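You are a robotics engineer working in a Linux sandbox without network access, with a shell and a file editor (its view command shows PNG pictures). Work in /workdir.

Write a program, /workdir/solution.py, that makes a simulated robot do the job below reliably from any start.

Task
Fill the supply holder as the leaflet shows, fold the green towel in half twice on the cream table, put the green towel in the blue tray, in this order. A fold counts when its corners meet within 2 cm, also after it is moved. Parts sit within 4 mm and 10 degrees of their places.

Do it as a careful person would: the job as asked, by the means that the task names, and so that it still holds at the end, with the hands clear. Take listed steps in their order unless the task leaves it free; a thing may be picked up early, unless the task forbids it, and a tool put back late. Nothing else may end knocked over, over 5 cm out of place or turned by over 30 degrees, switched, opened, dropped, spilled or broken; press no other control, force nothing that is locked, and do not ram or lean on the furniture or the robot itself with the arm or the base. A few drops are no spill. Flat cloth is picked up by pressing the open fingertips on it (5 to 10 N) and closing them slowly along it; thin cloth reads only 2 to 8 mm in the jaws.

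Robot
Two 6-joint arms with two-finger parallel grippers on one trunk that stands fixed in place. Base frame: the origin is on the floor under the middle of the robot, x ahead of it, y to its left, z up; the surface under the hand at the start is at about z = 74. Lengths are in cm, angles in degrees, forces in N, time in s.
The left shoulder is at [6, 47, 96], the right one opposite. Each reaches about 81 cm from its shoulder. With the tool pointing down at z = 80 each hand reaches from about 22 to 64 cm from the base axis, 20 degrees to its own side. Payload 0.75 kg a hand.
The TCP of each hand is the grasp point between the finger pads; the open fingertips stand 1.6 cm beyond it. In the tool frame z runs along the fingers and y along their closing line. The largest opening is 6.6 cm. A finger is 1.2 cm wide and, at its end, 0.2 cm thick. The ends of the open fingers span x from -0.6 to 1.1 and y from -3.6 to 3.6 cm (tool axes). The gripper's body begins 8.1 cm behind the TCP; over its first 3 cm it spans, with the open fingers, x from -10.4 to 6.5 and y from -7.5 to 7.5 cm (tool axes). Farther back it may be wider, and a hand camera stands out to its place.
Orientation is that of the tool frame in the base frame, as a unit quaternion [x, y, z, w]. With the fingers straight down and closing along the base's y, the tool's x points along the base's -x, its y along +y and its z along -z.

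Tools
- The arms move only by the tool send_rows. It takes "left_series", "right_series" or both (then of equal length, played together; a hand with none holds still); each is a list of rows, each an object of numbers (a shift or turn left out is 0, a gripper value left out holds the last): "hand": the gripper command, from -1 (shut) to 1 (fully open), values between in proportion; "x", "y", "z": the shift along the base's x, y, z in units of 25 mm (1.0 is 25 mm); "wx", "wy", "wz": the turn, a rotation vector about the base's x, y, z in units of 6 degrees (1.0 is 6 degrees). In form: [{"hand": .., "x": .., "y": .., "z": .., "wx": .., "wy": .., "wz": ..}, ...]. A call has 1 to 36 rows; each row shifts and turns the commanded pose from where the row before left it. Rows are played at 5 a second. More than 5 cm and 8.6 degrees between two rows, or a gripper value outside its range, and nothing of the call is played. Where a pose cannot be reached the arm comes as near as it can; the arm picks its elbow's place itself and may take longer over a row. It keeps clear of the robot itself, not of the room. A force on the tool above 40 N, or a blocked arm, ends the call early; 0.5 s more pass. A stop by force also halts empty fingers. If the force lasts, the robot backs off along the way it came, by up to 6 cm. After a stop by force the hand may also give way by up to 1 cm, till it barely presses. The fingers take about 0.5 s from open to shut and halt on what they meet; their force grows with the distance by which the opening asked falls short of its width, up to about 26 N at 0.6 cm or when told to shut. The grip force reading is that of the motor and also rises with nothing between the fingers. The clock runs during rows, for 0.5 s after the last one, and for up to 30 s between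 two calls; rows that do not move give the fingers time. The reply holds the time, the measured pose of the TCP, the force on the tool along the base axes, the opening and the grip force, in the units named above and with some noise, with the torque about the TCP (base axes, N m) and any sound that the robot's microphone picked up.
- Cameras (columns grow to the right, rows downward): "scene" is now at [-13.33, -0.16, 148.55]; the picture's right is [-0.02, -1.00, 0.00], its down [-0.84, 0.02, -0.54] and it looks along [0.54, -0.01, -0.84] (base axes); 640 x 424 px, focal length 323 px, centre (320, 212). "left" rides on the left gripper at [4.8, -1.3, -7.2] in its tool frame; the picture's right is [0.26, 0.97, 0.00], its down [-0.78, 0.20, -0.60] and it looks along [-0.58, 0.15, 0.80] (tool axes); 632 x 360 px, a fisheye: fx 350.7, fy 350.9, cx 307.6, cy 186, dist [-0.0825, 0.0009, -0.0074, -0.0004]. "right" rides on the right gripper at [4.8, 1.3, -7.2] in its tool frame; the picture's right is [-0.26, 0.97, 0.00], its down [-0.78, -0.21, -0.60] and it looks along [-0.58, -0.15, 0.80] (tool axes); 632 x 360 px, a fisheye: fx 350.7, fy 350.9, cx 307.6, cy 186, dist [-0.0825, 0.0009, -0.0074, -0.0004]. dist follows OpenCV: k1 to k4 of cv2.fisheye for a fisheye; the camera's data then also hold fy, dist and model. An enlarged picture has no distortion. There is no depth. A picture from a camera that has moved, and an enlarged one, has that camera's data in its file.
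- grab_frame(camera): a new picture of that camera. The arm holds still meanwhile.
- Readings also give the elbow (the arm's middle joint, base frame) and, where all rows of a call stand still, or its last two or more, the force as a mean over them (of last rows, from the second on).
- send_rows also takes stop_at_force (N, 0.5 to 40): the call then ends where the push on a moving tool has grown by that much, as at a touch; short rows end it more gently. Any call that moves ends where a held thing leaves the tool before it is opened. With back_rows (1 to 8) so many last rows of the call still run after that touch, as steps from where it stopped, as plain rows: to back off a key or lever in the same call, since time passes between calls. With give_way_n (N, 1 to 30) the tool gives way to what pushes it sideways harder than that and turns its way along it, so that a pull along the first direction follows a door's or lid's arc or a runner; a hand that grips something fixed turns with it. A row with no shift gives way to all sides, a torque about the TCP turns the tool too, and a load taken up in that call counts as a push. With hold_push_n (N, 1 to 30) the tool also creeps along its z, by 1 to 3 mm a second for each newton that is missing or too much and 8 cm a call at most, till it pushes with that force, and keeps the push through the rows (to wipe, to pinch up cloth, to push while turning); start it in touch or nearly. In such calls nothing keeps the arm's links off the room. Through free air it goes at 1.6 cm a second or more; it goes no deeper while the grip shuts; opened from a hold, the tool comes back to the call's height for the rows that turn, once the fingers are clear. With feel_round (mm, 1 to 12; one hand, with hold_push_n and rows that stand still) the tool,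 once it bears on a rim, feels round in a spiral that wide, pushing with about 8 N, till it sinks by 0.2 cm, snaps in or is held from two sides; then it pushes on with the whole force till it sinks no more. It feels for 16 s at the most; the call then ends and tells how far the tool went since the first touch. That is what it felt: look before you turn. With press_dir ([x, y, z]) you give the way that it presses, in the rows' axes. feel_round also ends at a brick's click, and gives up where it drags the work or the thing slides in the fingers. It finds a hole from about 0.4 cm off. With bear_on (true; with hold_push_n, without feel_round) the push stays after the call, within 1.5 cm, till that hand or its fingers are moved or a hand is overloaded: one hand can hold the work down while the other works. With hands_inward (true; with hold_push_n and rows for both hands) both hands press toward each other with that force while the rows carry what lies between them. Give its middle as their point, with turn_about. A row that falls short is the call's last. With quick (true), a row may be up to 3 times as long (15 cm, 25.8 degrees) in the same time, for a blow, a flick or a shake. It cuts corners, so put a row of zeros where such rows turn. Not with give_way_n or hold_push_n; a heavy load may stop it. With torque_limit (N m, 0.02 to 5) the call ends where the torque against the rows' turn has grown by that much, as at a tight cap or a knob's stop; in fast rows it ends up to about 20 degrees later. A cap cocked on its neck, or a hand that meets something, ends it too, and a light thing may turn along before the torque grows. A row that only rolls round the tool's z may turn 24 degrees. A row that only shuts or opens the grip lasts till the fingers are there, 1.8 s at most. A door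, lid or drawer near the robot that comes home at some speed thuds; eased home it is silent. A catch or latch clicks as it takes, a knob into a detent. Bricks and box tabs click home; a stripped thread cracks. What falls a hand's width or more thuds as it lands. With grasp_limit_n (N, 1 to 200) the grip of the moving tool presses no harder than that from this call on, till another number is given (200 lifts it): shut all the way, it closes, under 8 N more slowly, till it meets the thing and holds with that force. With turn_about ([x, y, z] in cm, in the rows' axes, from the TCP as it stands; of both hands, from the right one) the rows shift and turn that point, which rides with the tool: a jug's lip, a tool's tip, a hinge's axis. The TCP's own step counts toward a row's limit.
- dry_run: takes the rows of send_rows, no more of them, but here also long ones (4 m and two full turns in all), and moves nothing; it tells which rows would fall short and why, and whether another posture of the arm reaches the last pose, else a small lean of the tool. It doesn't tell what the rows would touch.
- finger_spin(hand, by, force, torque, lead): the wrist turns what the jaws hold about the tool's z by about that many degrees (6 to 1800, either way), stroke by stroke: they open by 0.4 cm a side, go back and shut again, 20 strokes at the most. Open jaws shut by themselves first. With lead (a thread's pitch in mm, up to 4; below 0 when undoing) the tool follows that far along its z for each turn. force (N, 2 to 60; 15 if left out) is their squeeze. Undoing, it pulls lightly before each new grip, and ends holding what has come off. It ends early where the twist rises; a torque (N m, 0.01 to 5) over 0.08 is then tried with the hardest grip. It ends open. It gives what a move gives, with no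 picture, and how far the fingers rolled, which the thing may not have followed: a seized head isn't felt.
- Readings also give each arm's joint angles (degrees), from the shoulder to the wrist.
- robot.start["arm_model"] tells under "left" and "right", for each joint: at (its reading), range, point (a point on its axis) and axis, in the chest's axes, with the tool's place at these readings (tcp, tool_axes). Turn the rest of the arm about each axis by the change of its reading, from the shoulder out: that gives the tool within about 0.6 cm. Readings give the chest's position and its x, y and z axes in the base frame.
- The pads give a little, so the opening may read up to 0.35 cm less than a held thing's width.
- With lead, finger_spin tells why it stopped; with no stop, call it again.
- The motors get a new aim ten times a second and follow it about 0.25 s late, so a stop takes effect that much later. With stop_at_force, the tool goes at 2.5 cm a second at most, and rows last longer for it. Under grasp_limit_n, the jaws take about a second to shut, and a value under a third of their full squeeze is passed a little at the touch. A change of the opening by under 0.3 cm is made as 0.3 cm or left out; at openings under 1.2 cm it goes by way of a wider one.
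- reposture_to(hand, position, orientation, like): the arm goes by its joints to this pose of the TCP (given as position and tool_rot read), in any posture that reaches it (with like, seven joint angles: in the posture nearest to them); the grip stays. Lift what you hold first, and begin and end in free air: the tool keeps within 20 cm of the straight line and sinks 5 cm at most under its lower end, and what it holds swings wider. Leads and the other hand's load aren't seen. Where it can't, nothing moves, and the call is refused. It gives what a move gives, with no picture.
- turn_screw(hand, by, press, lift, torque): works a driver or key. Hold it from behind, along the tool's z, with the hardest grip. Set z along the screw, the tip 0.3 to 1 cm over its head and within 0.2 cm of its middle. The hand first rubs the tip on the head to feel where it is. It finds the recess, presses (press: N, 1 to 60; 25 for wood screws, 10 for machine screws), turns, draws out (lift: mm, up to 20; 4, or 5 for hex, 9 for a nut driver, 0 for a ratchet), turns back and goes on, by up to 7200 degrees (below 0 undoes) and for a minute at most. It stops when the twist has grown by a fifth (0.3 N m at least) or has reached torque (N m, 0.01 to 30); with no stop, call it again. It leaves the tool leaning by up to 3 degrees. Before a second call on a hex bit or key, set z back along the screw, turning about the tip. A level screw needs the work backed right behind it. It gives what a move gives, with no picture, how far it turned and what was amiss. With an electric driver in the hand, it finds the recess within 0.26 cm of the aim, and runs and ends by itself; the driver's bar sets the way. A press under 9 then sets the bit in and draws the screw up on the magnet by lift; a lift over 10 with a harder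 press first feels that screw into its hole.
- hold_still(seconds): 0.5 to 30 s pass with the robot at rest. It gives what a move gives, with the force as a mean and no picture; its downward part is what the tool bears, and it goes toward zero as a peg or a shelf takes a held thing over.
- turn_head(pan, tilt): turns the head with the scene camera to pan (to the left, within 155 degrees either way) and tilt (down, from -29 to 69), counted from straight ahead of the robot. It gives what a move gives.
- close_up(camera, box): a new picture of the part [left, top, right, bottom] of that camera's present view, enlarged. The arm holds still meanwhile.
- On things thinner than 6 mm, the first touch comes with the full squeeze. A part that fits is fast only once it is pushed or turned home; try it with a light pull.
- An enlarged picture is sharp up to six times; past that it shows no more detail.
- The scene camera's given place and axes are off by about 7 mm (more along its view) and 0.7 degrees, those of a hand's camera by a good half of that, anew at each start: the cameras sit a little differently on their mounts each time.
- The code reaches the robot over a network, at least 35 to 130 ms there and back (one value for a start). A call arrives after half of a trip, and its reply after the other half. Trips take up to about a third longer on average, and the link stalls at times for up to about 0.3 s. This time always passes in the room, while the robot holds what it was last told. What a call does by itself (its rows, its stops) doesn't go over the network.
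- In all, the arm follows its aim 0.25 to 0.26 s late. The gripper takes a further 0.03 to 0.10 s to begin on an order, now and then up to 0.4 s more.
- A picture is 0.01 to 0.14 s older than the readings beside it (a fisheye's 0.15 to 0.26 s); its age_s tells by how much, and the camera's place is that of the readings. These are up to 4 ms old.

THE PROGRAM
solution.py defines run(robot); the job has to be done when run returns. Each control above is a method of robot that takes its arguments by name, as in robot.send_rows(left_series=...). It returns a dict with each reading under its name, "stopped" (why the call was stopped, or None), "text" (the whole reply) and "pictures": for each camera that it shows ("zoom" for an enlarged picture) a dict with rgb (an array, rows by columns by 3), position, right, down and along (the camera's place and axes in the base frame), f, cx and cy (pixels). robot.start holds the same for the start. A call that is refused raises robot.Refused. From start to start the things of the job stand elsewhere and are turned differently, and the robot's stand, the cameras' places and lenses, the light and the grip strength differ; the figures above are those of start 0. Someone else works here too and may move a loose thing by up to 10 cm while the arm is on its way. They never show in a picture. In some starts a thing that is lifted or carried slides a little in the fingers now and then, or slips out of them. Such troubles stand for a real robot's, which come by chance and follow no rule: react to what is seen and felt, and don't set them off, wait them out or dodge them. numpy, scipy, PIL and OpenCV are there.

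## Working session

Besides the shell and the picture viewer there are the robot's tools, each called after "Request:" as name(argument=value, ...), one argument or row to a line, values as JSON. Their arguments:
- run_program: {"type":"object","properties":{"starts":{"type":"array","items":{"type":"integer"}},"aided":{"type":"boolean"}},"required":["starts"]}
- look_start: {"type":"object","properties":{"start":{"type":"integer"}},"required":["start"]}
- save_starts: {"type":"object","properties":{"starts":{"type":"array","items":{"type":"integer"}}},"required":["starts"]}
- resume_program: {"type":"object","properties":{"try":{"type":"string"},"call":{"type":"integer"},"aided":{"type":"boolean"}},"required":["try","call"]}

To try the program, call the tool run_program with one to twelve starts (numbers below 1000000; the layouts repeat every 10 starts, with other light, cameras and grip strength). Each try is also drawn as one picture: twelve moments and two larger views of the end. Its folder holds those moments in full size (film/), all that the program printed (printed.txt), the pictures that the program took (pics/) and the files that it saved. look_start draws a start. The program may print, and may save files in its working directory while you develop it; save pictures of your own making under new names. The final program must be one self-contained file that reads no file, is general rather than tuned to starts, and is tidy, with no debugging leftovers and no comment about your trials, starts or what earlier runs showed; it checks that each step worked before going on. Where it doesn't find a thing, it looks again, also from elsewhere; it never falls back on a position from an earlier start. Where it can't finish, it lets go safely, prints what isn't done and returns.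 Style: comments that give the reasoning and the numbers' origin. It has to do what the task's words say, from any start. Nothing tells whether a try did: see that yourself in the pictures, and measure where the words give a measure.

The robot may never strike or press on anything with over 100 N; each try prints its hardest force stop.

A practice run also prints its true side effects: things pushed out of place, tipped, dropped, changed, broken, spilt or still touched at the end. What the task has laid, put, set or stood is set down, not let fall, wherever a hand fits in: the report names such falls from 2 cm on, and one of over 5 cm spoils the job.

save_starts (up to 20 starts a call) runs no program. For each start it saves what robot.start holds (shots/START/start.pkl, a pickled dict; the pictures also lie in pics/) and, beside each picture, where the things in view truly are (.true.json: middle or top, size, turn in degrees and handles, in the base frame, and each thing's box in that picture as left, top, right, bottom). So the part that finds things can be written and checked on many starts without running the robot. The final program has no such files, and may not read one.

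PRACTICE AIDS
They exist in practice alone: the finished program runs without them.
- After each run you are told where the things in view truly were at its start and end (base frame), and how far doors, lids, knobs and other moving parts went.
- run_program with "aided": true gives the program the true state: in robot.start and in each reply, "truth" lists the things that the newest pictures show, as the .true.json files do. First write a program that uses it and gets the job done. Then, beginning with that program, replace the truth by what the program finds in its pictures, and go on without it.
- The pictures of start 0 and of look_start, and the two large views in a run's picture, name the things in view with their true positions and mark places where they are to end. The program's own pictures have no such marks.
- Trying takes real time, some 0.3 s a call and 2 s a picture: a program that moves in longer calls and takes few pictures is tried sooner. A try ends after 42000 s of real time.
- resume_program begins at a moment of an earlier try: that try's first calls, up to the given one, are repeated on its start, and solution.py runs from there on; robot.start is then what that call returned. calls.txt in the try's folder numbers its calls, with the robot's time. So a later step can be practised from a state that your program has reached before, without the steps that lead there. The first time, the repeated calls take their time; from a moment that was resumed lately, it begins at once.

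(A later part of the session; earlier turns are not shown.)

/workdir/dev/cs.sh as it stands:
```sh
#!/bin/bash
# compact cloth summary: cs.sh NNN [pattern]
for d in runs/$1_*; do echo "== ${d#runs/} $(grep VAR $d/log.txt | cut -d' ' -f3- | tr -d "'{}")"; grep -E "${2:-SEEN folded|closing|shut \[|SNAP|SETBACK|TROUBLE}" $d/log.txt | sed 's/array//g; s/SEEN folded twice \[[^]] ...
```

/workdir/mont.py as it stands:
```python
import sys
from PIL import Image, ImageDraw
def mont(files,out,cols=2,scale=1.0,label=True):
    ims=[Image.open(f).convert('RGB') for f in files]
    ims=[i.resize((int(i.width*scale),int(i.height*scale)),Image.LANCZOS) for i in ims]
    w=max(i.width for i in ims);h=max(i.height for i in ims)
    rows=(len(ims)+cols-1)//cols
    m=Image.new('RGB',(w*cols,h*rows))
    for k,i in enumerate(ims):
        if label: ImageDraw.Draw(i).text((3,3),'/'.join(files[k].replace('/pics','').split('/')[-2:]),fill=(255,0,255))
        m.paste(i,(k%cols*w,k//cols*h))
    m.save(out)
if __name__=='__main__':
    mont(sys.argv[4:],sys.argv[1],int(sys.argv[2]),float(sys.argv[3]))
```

View /tmp/m3.png

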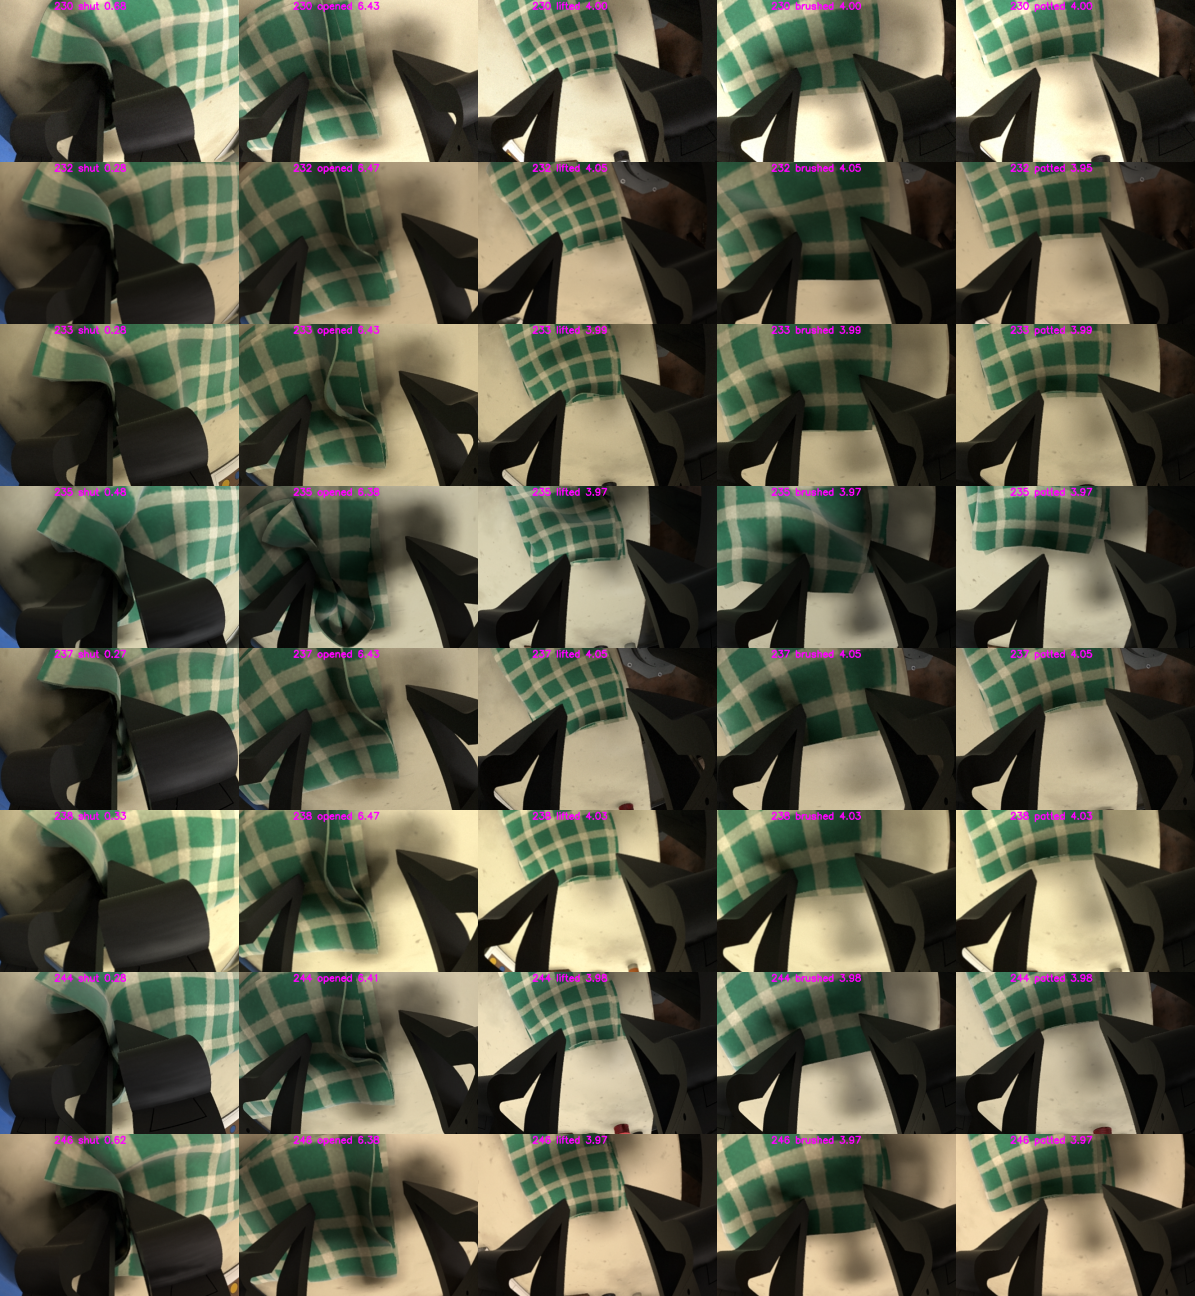

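```bash
cd /workdir; dev/cs.sh 073 "SEEN folded|dragged|tail turn|  end| tip |REC|SNAP|SETBACK|TROUBLE|SW " 170 | head -150
```

```text
== 073_start230 
S1 [33.0,22.3,74.1]+[[-0.2,-40.0,0.1],[0.4,-41.4,0.0],[0.2,-1.4,0.0]] max 41.4 top 75.7
SW level w 6.18 tilt 1.8 in 5.39 out -0.79 F 3.0 18.1 T 0.46
REC level 0 6.18 [33.0,22.3,74.1]+[[-0.1,-40.0,0.1],[0.4,-41.4,0.0],[0.2,-1.4,0.0]] max 41.4 top 75.7
SW end w 0.68 tilt 8.8 in 5.67 out 5.0 F 6.3 18.7 T -0.07
REC shut 1 0.68 [32.7,21.5,74.2]+[[3.5,-37.9,3.1],[4.7,-38.6,-0.1],[0.2,-1.4,-0.1]] max 38.9 top 77.3
SNAP HUNG 3 [31.2,1.6,74.2]+[[1.5,-29.1,19.0],[4.6,-32.7,14.9],[0.3,-1.3,-0.1]] max 36.2 top 93.2 0.32 [ 38.53 -28.39 89.86]
dragged 0 [31.2,1.6,74.2]+[[1.5,-29.2,19.0],[4.6,-32.7,14.9],[0.3,-1.3,-0.1]] max 36.2 top 93.2
tail turn -1.0 -4.0
end [37.58 0.27 74. ]
tip [-0.4 -4.53 0.62] [-1.6,-0.2,5.1] [31.2,1.6,74.1]+[[0.4,-3.1,3.3],[1.5,-7.7,0.7],[0.3,-1.4,0.0]] max 7.9 top 77.7
REC opened 2 6.43 [32.0,0.8,74.1]+[[-0.2,-1.6,0.4],[0.5,-2.0,1.8],[0.2,-1.3,0.0]] max 2.7 top 76.2
tip [ 0.34 -2.32 0.67] [-4.3,-7.9,9.2] None
REC lifted 3 4.0 [32.0,0.8,74.2]+[[-0.3,-1.6,0.3],[0.3,-2.0,1.6],[0.2,-1.3,-0.1]] max 2.6 top 76.2
REC brushed 4 4.0 [32.2,3.2,74.3]+[[-0.3,-1.7,0.1],[0.2,-1.5,0.2],[0.2,-1.4,-0.2]] max 1.7 top 76.3
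REC patted 5 4.0 [32.3,3.4,74.2]+[[-0.4,-1.7,0.3],[0.1,-1.7,1.0],[0.1,-1.4,-0.1]] max 2.0 top 76.3
S2 [32.3,3.4,74.2]+[[-0.4,-1.7,0.3],[0.1,-1.7,1.0],[0.1,-1.4,-0.1]] max 2.0 top 76.3
SNAP FOLD2 6 [32.3,3.4,74.2]+[[-0.4,-1.7,0.3],[0.1,-1.7,1.0],[0.1,-1.4,-0.1]] max 2.0 top 76.3 4.0 [ 25.35 -49.2 108.52]
== 073_start232 
S1 [33.7,22.5,74.1]+[[-0.8,-39.9,0.2],[-0.6,-41.3,0.0],[-0.1,-1.3,0.0]] max 41.3 top 75.7
SW level w 6.17 tilt 1.6 in 5.45 out -0.72 F 3.8 15.9 T -0.09
REC level 0 6.17 [33.7,22.5,74.1]+[[-0.8,-39.9,0.2],[-0.6,-41.3,0.0],[-0.1,-1.3,0.0]] max 41.3 top 75.7
SW end w 0.28 tilt 8.9 in 5.92 out 5.64 F 6.1 18.6 T -0.08
REC shut 1 0.28 [33.4,22.1,74.1]+[[1.9,-37.6,3.3],[3.3,-39.7,0.0],[-0.1,-1.4,0.0]] max 39.8 top 77.4
SNAP HUNG 3 [31.6,-0.1,74.2]+[[1.7,-31.9,17.7],[4.5,-34.1,14.9],[0.0,-1.2,-0.1]] max 37.5 top 92.8 0.25 [ 39.08 -28.44 90.02]
dragged 0 [31.6,-0.1,74.2]+[[1.6,-31.8,17.8],[4.4,-34.1,14.9],[0.0,-1.2,-0.1]] max 37.5 top 92.8
tail turn -4.2 -2.9
end [38.13 0.26 74. ]
tip [-0.72 -4.29 1.04] [0.7,0.1,2.1] [31.5,-0.3,74.2]+[[-0.2,-3.6,3.8],[0.7,-8.2,0.6],[0.1,-1.2,-0.1]] max 8.3 top 78.7
REC opened 2 6.47 [32.2,-0.2,74.2]+[[-0.1,-1.1,0.2],[-0.5,-1.9,1.6],[0.1,-1.2,-0.1]] max 2.5 top 78.5
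tip [ 0.11 -2.07 0.74] [-4.3,-8.1,8.7] None
REC lifted 3 4.05 [32.1,-0.2,74.3]+[[-0.2,-1.1,0.2],[-0.5,-2.0,1.5],[0.1,-1.2,-0.2]] max 2.5 top 78.5
REC brushed 4 4.05 [33.5,3.2,74.2]+[[-0.3,-1.1,0.4],[-0.6,-1.6,2.0],[-0.1,-1.2,-0.1]] max 2.6 top 78.5
REC patted 5 3.95 [33.5,3.3,74.2]+[[-0.3,-1.0,0.3],[-0.6,-1.3,1.4],[-0.1,-1.2,-0.1]] max 2.0 top 78.5
S2 [33.5,3.3,74.2]+[[-0.3,-1.0,0.3],[-0.6,-1.3,1.4],[-0.1,-1.2,-0.1]] max 2.0 top 78.5
SNAP FOLD2 6 [33.5,3.3,74.2]+[[-0.3,-1.0,0.3],[-0.6,-1.3,1.4],[-0.1,-1.2,-0.1]] max 2.0 top 78.5 3.95 [ 25.61 -49.69 108. ]
== 073_start233 
S1 [33.9,22.4,74.2]+[[-0.5,-40.1,0.0],[-0.1,-41.3,-0.1],[0.5,-1.3,-0.1]] max 41.3 top 75.8
SW level w 6.1 tilt 1.9 in 5.62 out -0.47 F 4.6 18.8 T 0.4
REC level 0 6.1 [33.9,22.4,74.2]+[[-0.5,-40.1,0.0],[0.0,-41.3,-0.1],[0.5,-1.3,-0.1]] max 41.3 top 75.8
SW end w 0.28 tilt 8.9 in 5.74 out 5.46 F 4.8 16.0 T -0.12
REC shut 1 0.28 [33.5,21.6,74.2]+[[3.3,-37.7,2.8],[5.0,-38.2,-0.1],[0.5,-1.3,-0.1]] max 38.5 top 77.2
SNAP HUNG 3 [31.0,0.5,74.2]+[[1.8,-28.9,19.2],[4.6,-32.7,14.8],[0.6,-1.2,-0.1]] max 36.2 top 93.4 0.27 [ 37.86 -28.53 89.91]
dragged 0 [31.0,0.5,74.2]+[[1.8,-28.9,19.2],[4.5,-32.7,14.8],[0.6,-1.2,-0.1]] max 36.2 top 93.4
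tail turn 1.0 -4.6
end [36.6 0. 74. ]
tip [ 0.15 -4.74 0.78] [0.6,0.1,2.4] [30.7,0.2,74.2]+[[1.2,-3.3,3.8],[2.3,-7.8,0.5],[0.6,-1.2,-0.1]] max 8.1 top 78.0
REC opened 2 6.43 [31.3,-0.1,74.2]+[[0.8,-1.1,0.2],[1.5,-2.0,2.0],[0.6,-1.2,-0.1]] max 3.2 top 76.8
tip [ 0.75 -2.46 0.7 ] [-3.7,-7.7,8.4] None
REC lifted 3 3.99 [31.2,-0.2,74.2]+[[0.6,-1.1,0.2],[1.3,-1.8,1.8],[0.6,-1.2,-0.1]] max 2.9 top 76.7
REC brushed 4 3.99 [32.1,4.0,74.2]+[[0.3,-1.2,0.3],[0.8,-1.5,1.1],[0.4,-1.3,-0.1]] max 2.0 top 76.4
REC patted 5 3.99 [32.0,4.2,74.2]+[[0.4,-1.2,0.2],[0.8,-1.5,1.3],[0.5,-1.3,-0.1]] max 2.1 top 76.4
S2 [32.0,4.2,74.2]+[[0.4,-1.2,0.2],[0.8,-1.5,1.3],[0.5,-1.3,-0.1]] max 2.1 top 76.4
SNAP FOLD2 6 [32.0,4.2,74.2]+[[0.4,-1.2,0.2],[0.8,-1.5,1.3],[0.5,-1.3,-0.1]] max 2.1 top 76.4 3.99 [ 26.08 -49.67 108.21]
== 073_start235 
S1 [33.2,22.3,74.1]+[[0.0,-40.1,0.1],[1.1,-41.5,0.0],[0.0,-1.5,0.0]] max 41.5 top 75.8
SW level w 6.16 tilt 1.6 in 5.5 out -0.66 F 6.4 20.6 T 0.4
REC level 0 6.16 [33.2,22.3,74.1]+[[0.0,-40.0,0.1],[1.1,-41.5,0.0],[0.0,-1.5,0.0]] max 41.5 top 75.8
SW end w 0.48 tilt 9.1 in 5.78 out 5.31 F 6.8 19.8 T 0.03
REC shut 1 0.48 [32.8,21.7,74.1]+[[3.6,-37.9,2.8],[6.1,-38.5,0.0],[0.1,-1.5,0.0]] max 39.0 top 77.7
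SNAP HUNG 3 [28.7,-0.9,74.3]+[[5.1,-31.0,18.6],[6.9,-31.4,14.8],[0.9,-0.7,-0.2]] max 36.5 top 93.2 0.27 [ 38.11 -28.55 89.8 ]
dragged 0 [28.7,-0.9,74.3]+[[5.1,-30.9,18.6],[7.0,-31.4,14.8],[0.9,-0.7,-0.2]] max 36.4 top 93.2
tail turn 7.3 1.7
end [34.65 -0.48 74. ]
tip [ 0.44 -4.54 0.63] [-0.9,-0.1,5.2] [28.5,-0.8,74.3]+[[2.2,-3.9,5.0],[3.7,-7.2,1.6],[1.0,-0.8,-0.2]] max 8.3 top 79.3
REC opened 2 6.38 [29.3,-1.5,74.3]+[[1.4,-0.2,0.1],[3.1,-6.6,2.1],[0.9,-0.8,-0.2]] max 7.6 top 78.3
tip [ 0.72 -2.3 0.7 ] [-3.2,-8.0,8.6] None
REC lifted 3 3.97 [29.1,-1.6,74.3]+[[1.0,0.1,0.1],[1.5,-1.9,2.3],[1.0,-0.7,-0.2]] max 3.3 top 78.2
REC brushed 4 3.97 [29.3,-1.0,74.2]+[[1.0,0.9,0.1],[2.7,2.4,0.5],[1.0,-0.8,-0.1]] max 3.7 top 79.4
REC patted 5 3.97 [29.4,-0.9,74.2]+[[0.9,0.9,0.1],[2.4,2.2,0.7],[0.9,-0.8,-0.1]] max 3.4 top 79.2
S2 [29.4,-0.9,74.2]+[[0.9,0.9,0.1],[2.4,2.2,0.7],[0.9,-0.8,-0.1]] max 3.4 top 79.2
SNAP FOLD2 6 [29.4,-0.9,74.2]+[[0.9,0.9,0.1],[2.4,2.2,0.7],[0.9,-0.8,-0.1]] max 3.4 top 79.2 3.97 [ 25.47 -49.47 108.1 ]
== 073_start237 
S1 [38.6,22.4,74.1]+[[-0.3,-40.0,0.2],[-0.1,-41.3,0.0],[0.0,-1.4,0.0]] max 41.3 top 75.7
SW level w 6.15 tilt 1.6 in 5.43 out -0.72 F 3.8 14.4 T -0.1
REC level 0 6.15 [38.6,22.4,74.1]+[[-0.3,-40.0,0.2],[0.0,-41.3,0.1],[0.0,-1.4,0.0]] max 41.3 top 75.7
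SW end w 0.27 tilt 8.7 in 5.64 out 5.37 F 5.4 18.1 T -0.03
REC shut 1 0.27 [38.4,22.1,74.1]+[[3.1,-38.1,2.4],[4.3,-38.8,0.0],[0.0,-1.3,0.0]] max 39.0 top 77.3
SNAP HUNG 3 [36.4,-0.3,74.2]+[[2.6,-31.8,17.6],[3.9,-32.5,15.1],[0.2,-1.0,-0.1]] max 36.4 top 92.7 0.27 [ 44.01 -28.55 90.02]
dragged 0 [36.4,-0.3,74.2]+[[2.5,-31.8,17.7],[3.8,-32.5,15.0],[0.2,-1.0,-0.1]] max 36.5 top 92.7
tail turn -3.1 -3.4
end [42.88 0.12 74. ]
tip [-0.26 -4.4 1.26] [-0.6,-0.9,1.0] [36.4,-0.1,74.2]+[[0.7,-3.4,4.2],[1.6,-7.6,0.7],[0.3,-1.1,-0.1]] max 7.8 top 78.4
REC opened 2 6.43 [36.5,-0.1,74.2]+[[0.0,-1.2,0.3],[0.3,-1.8,2.0],[0.2,-1.1,-0.1]] max 2.7 top 77.0
tip [ 0.18 -1.88 1.01] [-4.0,-5.8,1.2] None
REC lifted 3 4.05 [36.5,-0.1,74.2]+[[0.0,-1.2,0.3],[0.3,-1.8,2.0],[0.2,-1.1,-0.1]] max 2.7 top 77.0
REC brushed 4 4.05 [36.8,1.8,74.3]+[[0.0,-1.1,0.2],[0.1,-1.1,0.7],[0.2,-1.0,-0.2]] max 1.3 top 77.0
REC patted 5 4.05 [37.0,2.1,74.2]+[[-0.1,-1.1,0.3],[0.1,-1.3,1.0],[0.1,-1.1,-0.1]] max 1.6 top 76.9
S2 [37.0,2.1,74.2]+[[-0.1,-1.1,0.3],[0.1,-1.3,1.0],[0.1,-1.1,-0.1]] max 1.6 top 76.9
SNAP FOLD2 6 [37.0,2.1,74.2]+[[-0.1,-1.1,0.3],[0.1,-1.3,1.0],[0.1,-1.1,-0.1]] max 1.6 top 76.9 4.05 [ 25.62 -49.31 108.64]
== 073_start238 
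S1 [33.4,22.5,74.1]+[[-0.7,-40.0,0.1],[0.0,-41.4,0.0],[0.4,-1.4,0.0]] max 41.4 top 75.8
SW level w 6.16 tilt 1.3 in 5.38 out -0.78 F 4.9 16.2 T -0.09
REC level 0 6.16 [33.4,22.5,74.1]+[[-0.6,-40.0,0.1],[0.0,-41.3,0.0],[0.4,-1.4,0.0]] max 41.3 top 75.8
SW end w 0.33 tilt 6.5 in 5.45 out 5.13 F 5.6 15.3 T 0.04
REC shut 1 0.33 [33.1,22.0,74.2]+[[1.4,-37.5,3.2],[3.8,-38.8,-0.1],[0.4,-1.3,-0.1]] max 39.0 top 77.4
SNAP HUNG 3 [31.3,1.2,74.2]+[[3.0,-32.2,17.4],[5.0,-32.1,15.4],[0.6,-1.1,-0.1]] max 36.7 top 93.0 0.32 [ 38.96 -28.61 90.28]
dragged 0 [31.3,1.2,74.2]+[[2.9,-32.2,17.4],[4.9,-32.1,15.4],[0.6,-1.1,-0.1]] max 36.7 top 93.0
tail turn 3.1 -2.9
end [37.39 -0.46 74. ]
tip [ 0.34 -4.36 0.61] [0.3,-0.4,5.1] [31.3,1.1,74.2]+[[0.7,-3.3,3.4],[2.1,-7.5,0.5],[0.6,-1.1,-0.1]] max 7.8 top 77.8
REC opened 2 6.47 [31.8,0.4,74.2]+[[0.5,-1.4,0.2],[1.4,-1.8,1.6],[0.6,-1.2,-0.1]] max 2.8 top 76.4
tip [ 0.8 -2.09 0.7 ] [-3.8,-7.9,10.7] None
REC lifted 3 4.03 [31.7,0.3,74.2]+[[0.3,-1.4,0.2],[1.2,-1.8,1.6],[0.6,-1.2,-0.1]] max 2.7 top 76.4
REC brushed 4 4.03 [31.7,2.0,74.2]+[[0.3,-1.4,0.2],[1.0,-1.3,0.3],[0.6,-1.1,-0.1]] max 1.7 top 76.3
REC patted 5 4.03 [31.8,2.2,74.2]+[[0.3,-1.3,0.2],[0.9,-1.3,0.8],[0.6,-1.1,-0.1]] max 1.8 top 76.3
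S2 [31.8,2.2,74.2]+[[0.3,-1.3,0.2],[0.9,-1.3,0.8],[0.6,-1.1,-0.1]] max 1.8 top 76.3
SNAP FOLD2 6 [31.8,2.2,74.2]+[[0.3,-1.3,0.2],[0.9,-1.3,0.8],[0.6,-1.1,-0.1]] max 1.8 top 76.3 4.03 [ 25.73 -49.35 108.18]
== 073_start244 
S1 [32.8,22.6,74.1]+[[-0.4,-40.1,0.1],[0.4,-41.5,0.0],[0.0,-1.5,0.0]] max 41.5 top 75.8
SW level w 6.15 tilt 1.9 in 5.49 out -0.66 F 4.2 15.4 T 0.09
REC level 0 6.15 [32.8,22.6,74.1]+[[-0.4,-40.1,0.1],[0.4,-41.4,0.0],[0.0,-1.5,0.0]] max 41.4 top 75.8
SW end w 0.28 tilt 9.1 in 5.93 out 5.66 F 5.5 18.3 T 0.07
REC shut 1 0.28 [32.5,22.4,74.1]+[[1.6,-37.7,3.1],[4.2,-38.8,0.0],[0.1,-1.5,0.0]] max 39.0 top 77.3
SNAP HUNG 3 [30.3,-0.3,74.2]+[[3.6,-32.6,17.0],[5.5,-32.4,15.2],[0.4,-1.2,-0.1]] max 36.9 top 92.8 0.27 [ 38.54 -28.63 90.08]
dragged 0 [30.3,-0.3,74.2]+[[3.6,-32.6,17.1],[5.4,-32.4,15.2],[0.4,-1.2,-0.1]] max 37.0 top 92.8
tail turn 1.0 -2.3
end [37.05 0. 74. ]
tip [-0.11 -4.65 0.86] [-0.3,-0.4,2.6] [29.6,-0.8,74.2]+[[1.5,-3.1,3.8],[2.5,-7.2,0.5],[0.4,-1.1,-0.1]] max 7.6 top 78.0
REC opened 2 6.41 [30.3,-0.9,74.2]+[[1.2,-0.9,0.2],[1.8,-1.4,1.5],[0.4,-1.2,-0.1]] max 2.7 top 76.5
tip [ 0.58 -2.34 0.64] [-3.8,-7.5,8.8] None
REC lifted 3 3.98 [30.1,-1.0,74.2]+[[0.9,-0.9,0.2],[1.6,-1.4,1.4],[0.5,-1.2,-0.1]] max 2.5 top 76.3
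REC brushed 4 3.98 [30.2,0.7,74.4]+[[0.8,-0.9,0.1],[1.3,-0.6,0.4],[0.5,-1.2,-0.3]] max 1.5 top 76.3
REC patted 5 3.98 [30.3,0.9,74.2]+[[0.7,-0.9,0.3],[1.3,-0.7,1.1],[0.5,-1.2,-0.1]] max 1.8 top 76.2
S2 [30.3,0.9,74.2]+[[0.7,-0.9,0.3],[1.3,-0.7,1.1],[0.5,-1.2,-0.1]] max 1.8 top 76.2
SNAP FOLD2 6 [30.3,0.9,74.2]+[[0.7,-0.9,0.3],[1.3,-0.7,1.1],[0.5,-1.2,-0.1]] max 1.8 top 76.2 3.98 [ 25.51 -49.41 108.03]
== 073_start246 
S1 [31.7,22.9,74.1]+[[-0.9,-40.1,0.1],[0.2,-41.6,0.0],[0.1,-1.6,0.0]] max 41.6 top 75.9
SW level w 6.13 tilt 1.6 in 5.56 out -0.56 F 6.9 20.2 T -0.06
REC level 0 6.13 [31.7,22.9,74.1]+[[-0.9,-40.1,0.1],[0.2,-41.6,0.0],[0.1,-1.6,0.0]] max 41.6 top 75.9
SW end w 0.62 tilt 8.5 in 6.04 out 5.43 F 6.6 18.8 T -0.05
REC shut 1 0.62 [31.3,22.5,74.1]+[[2.5,-38.0,2.7],[5.1,-38.8,0.7],[0.3,-1.5,0.0]] max 39.1 top 77.2
SNAP HUNG 3 [30.0,0.9,74.2]+[[2.0,-32.3,17.3],[4.9,-32.4,15.0],[0.5,-1.2,-0.1]] max 36.7 top 92.9 0.26 [ 38.13 -28.49 90.15]
dragged 0 [30.0,0.9,74.2]+[[1.9,-32.3,17.3],[4.9,-32.4,15.0],[0.5,-1.2,-0.1]] max 36.7 top 92.9
tail turn 2.1 -3.4
end [37.85 0.02 74. ]
tip [ 0.18 -4.56 1.15] [0.0,1.2,2.0] [29.8,0.4,74.2]+[[1.1,-3.1,3.5],[3.2,-7.5,0.4],[0.6,-1.1,-0.1]] max 8.2 top 78.5
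REC opened 2 6.38 [30.3,0.8,74.2]+[[1.1,-0.7,0.3],[2.0,-1.1,1.6],[0.5,-1.1,-0.1]] max 2.8 top 76.1
tip [ 0.54 -2.39 0.67] [-3.3,-7.6,9.0] None
REC lifted 3 3.97 [30.2,0.8,74.2]+[[1.1,-0.8,0.3],[1.9,-1.2,1.5],[0.6,-1.1,-0.1]] max 2.7 top 76.1
REC brushed 4 3.97 [30.3,2.5,74.3]+[[1.1,-0.8,0.1],[1.8,-0.8,0.8],[0.6,-1.1,-0.2]] max 2.1 top 76.1
REC patted 5 3.97 [30.4,2.7,74.2]+[[1.1,-0.8,0.3],[1.8,-0.9,1.1],[0.5,-1.2,-0.1]] max 2.3 top 76.1
S2 [30.4,2.7,74.2]+[[1.1,-0.8,0.3],[1.8,-0.9,1.1],[0.5,-1.2,-0.1]] max 2.3 top 76.1
SNAP FOLD2 6 [30.4,2.7,74.2]+[[1.1,-0.8,0.3],[1.8,-0.9,1.1],[0.5,-1.2,-0.1]] max 2.3 top 76.1 3.97 [ 25.4 -49.44 108.2 ]
```

```bash
cd /workdir
python3 mont.py /tmp/m.png 4 0.5 runs/073_*/k003.jpg; python3 -c "
import cv2;print(cv2.imread('/tmp/m.png').shape)"
```

```text
(424, 1280, 3)
```

View /tmp/m.png

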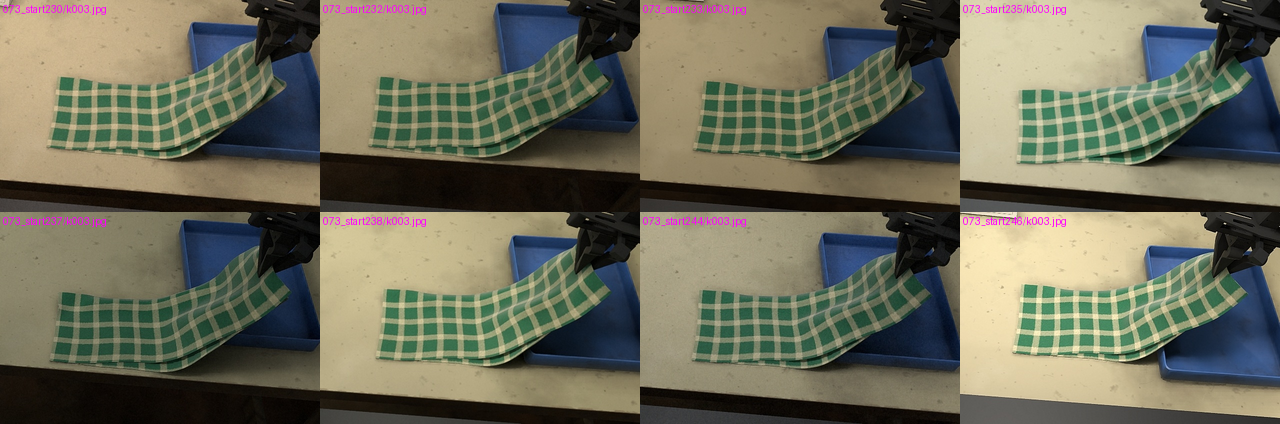

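```bash
cd /workdir; cat dev/exp41.py; cat dev/mock.py | head -60
```

```text
_run=run
def run(robot):
    global P; cloth_only()
    P=draw(robot,short=[3.1],pin2=[5.5],wind2=[0.3],d=[2.2,2.8],pin=[5.7,6.0],wind=[1.5]); log('VAR',{k:P[k] for k in('d','pin')})
    _run(robot)
"""Smoke test of solution.py's cloth steps with a kinematic dummy robot (no physics)."""
import pickle,os,copy,sys,numpy as np
from scipy.spatial.transform import Rotation as Ro
src=open('/workdir/solution.py').read(); start=pickle.load(open('/workdir/shots/1/start.pkl','rb'))
os.makedirs('/tmp/mock',exist_ok=True); os.chdir('/tmp/mock')
G={'__name__':'sol'}; exec(compile(src,'solution.py','exec'),G)
class Robot:
    class Refused(Exception): pass
    def __init__(s):
        s.start=start; s.st={k:copy.deepcopy(v) for k,v in start.items() if k!='pictures'}; s.n=0
        s.st['truth']=[dict(name='green towel',own_corners=np.zeros((4,3)).tolist(),top_z=75,lies_open=1),dict(name='blue tray',centre=[45,-33,75])]
    def reply(s,**k): s.n+=1; return dict(s.st,stopped=None,text='',**k)
    def send_rows(s,left_series=None,right_series=None,**o):
        for side,rows in (('left',left_series),('right',right_series)):
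            if rows is None: continue
            assert 1<=len(rows)<=36,len(rows)
            for r in rows:
                d=np.array([r.get(k,0) for k in 'xyz'])*2.5; w=np.array([r.get(k,0) for k in('wx','wy','wz')])*6
                assert np.isfinite(d).all() and np.linalg.norm(d)<=5 and np.linalg.norm(w)<=8.6,(d,w)
                s.st[side+'_position']=(s.st[side+'_position']+d).tolist()
                s.st[side+'_tool_rot']=(Ro.from_rotvec(np.radians(w))*Ro.from_quat(s.st[side+'_tool_rot'])).as_quat().tolist()
                if 'hand' in r: assert -1<=r['hand']<=1; s.st[side+'_grip_width']=max(0.6,(r['hand']+1)*3.3)
        return s.reply()
    def dry_run(s,**k): return s.reply()
    def hold_still(s,**k): return s.reply()
    def turn_head(s,**k): return s.reply()
    def grab_frame(s,camera): return s.reply(pictures={camera:start['pictures'][camera]})
    def close_up(s,camera,box): return s.reply(pictures={'zoom':start['pictures'][camera]})
real=G['Folder'].find
G['Folder'].find=lambda self,size,what,*a,**k: G['look_for'](self.rig,G['find_towel'],'towel')
G['sight_towel']=G['sight_thing']=lambda *a,**k: True
G['first_sighting']=G['check_unmoved']=lambda *a,**k: None
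G['Arm'].rows=lambda self,steps:[G['row'](s) for s in steps]
G['Folder'].check_stowed=lambda s: None
def survey(rig):
    rig.aim_head(0,55); ov=rig.zoom(G['OVERVIEW']); tray=G['look_for'](rig,G['find_tray'],'tray')
    class F:
        def __init__(s): s.arm,s.rig=rig.left,rig
        def calibrate(s): pass
        def fill(s): pass
    return F(),G['Folder'](rig,30,tray)
G['survey']=survey
r=Robot(); G['run'](r); print('mock ok, calls',r.n)
```

```bash
cd /workdir; cat dev/recm.py; python3 dev/recm.py /tmp/m.png "runs/073_start23[0358]" 0,1 1.0; python3 -c "
import cv2;print(cv2.imread('/tmp/m.png').shape)"
```

```text
import pickle,sys,cv2,numpy as np,glob
# recm.py out "run glob" i,j,k  -> montage of recorded hand views, one run per row
out,pat,idx=sys.argv[1],sys.argv[2],[int(i) for i in sys.argv[3].split(',')]
sc=float(sys.argv[4]) if len(sys.argv)>4 else .75
rows=[]
for d in sorted(glob.glob(pat)):
    R=pickle.load(open(d+'/rec.pkl','rb')); ims=[]
    for i in idx:
        im=np.zeros((360,532,3),np.uint8)
        if i<len(R):
            r=R[i]; im=r['view']['rgb'][:,50:582,::-1].copy(); cv2.putText(im,f"{d[-3:]} {r['name']} {r['width']:.2f}",(120,20),0,.7,(255,0,255),2)
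        ims.append(cv2.resize(im,None,fx=sc,fy=sc,interpolation=cv2.INTER_AREA))
    rows.append(np.hstack(ims))
cv2.imwrite(out,np.vstack(rows))
(1440, 1064, 3)
```

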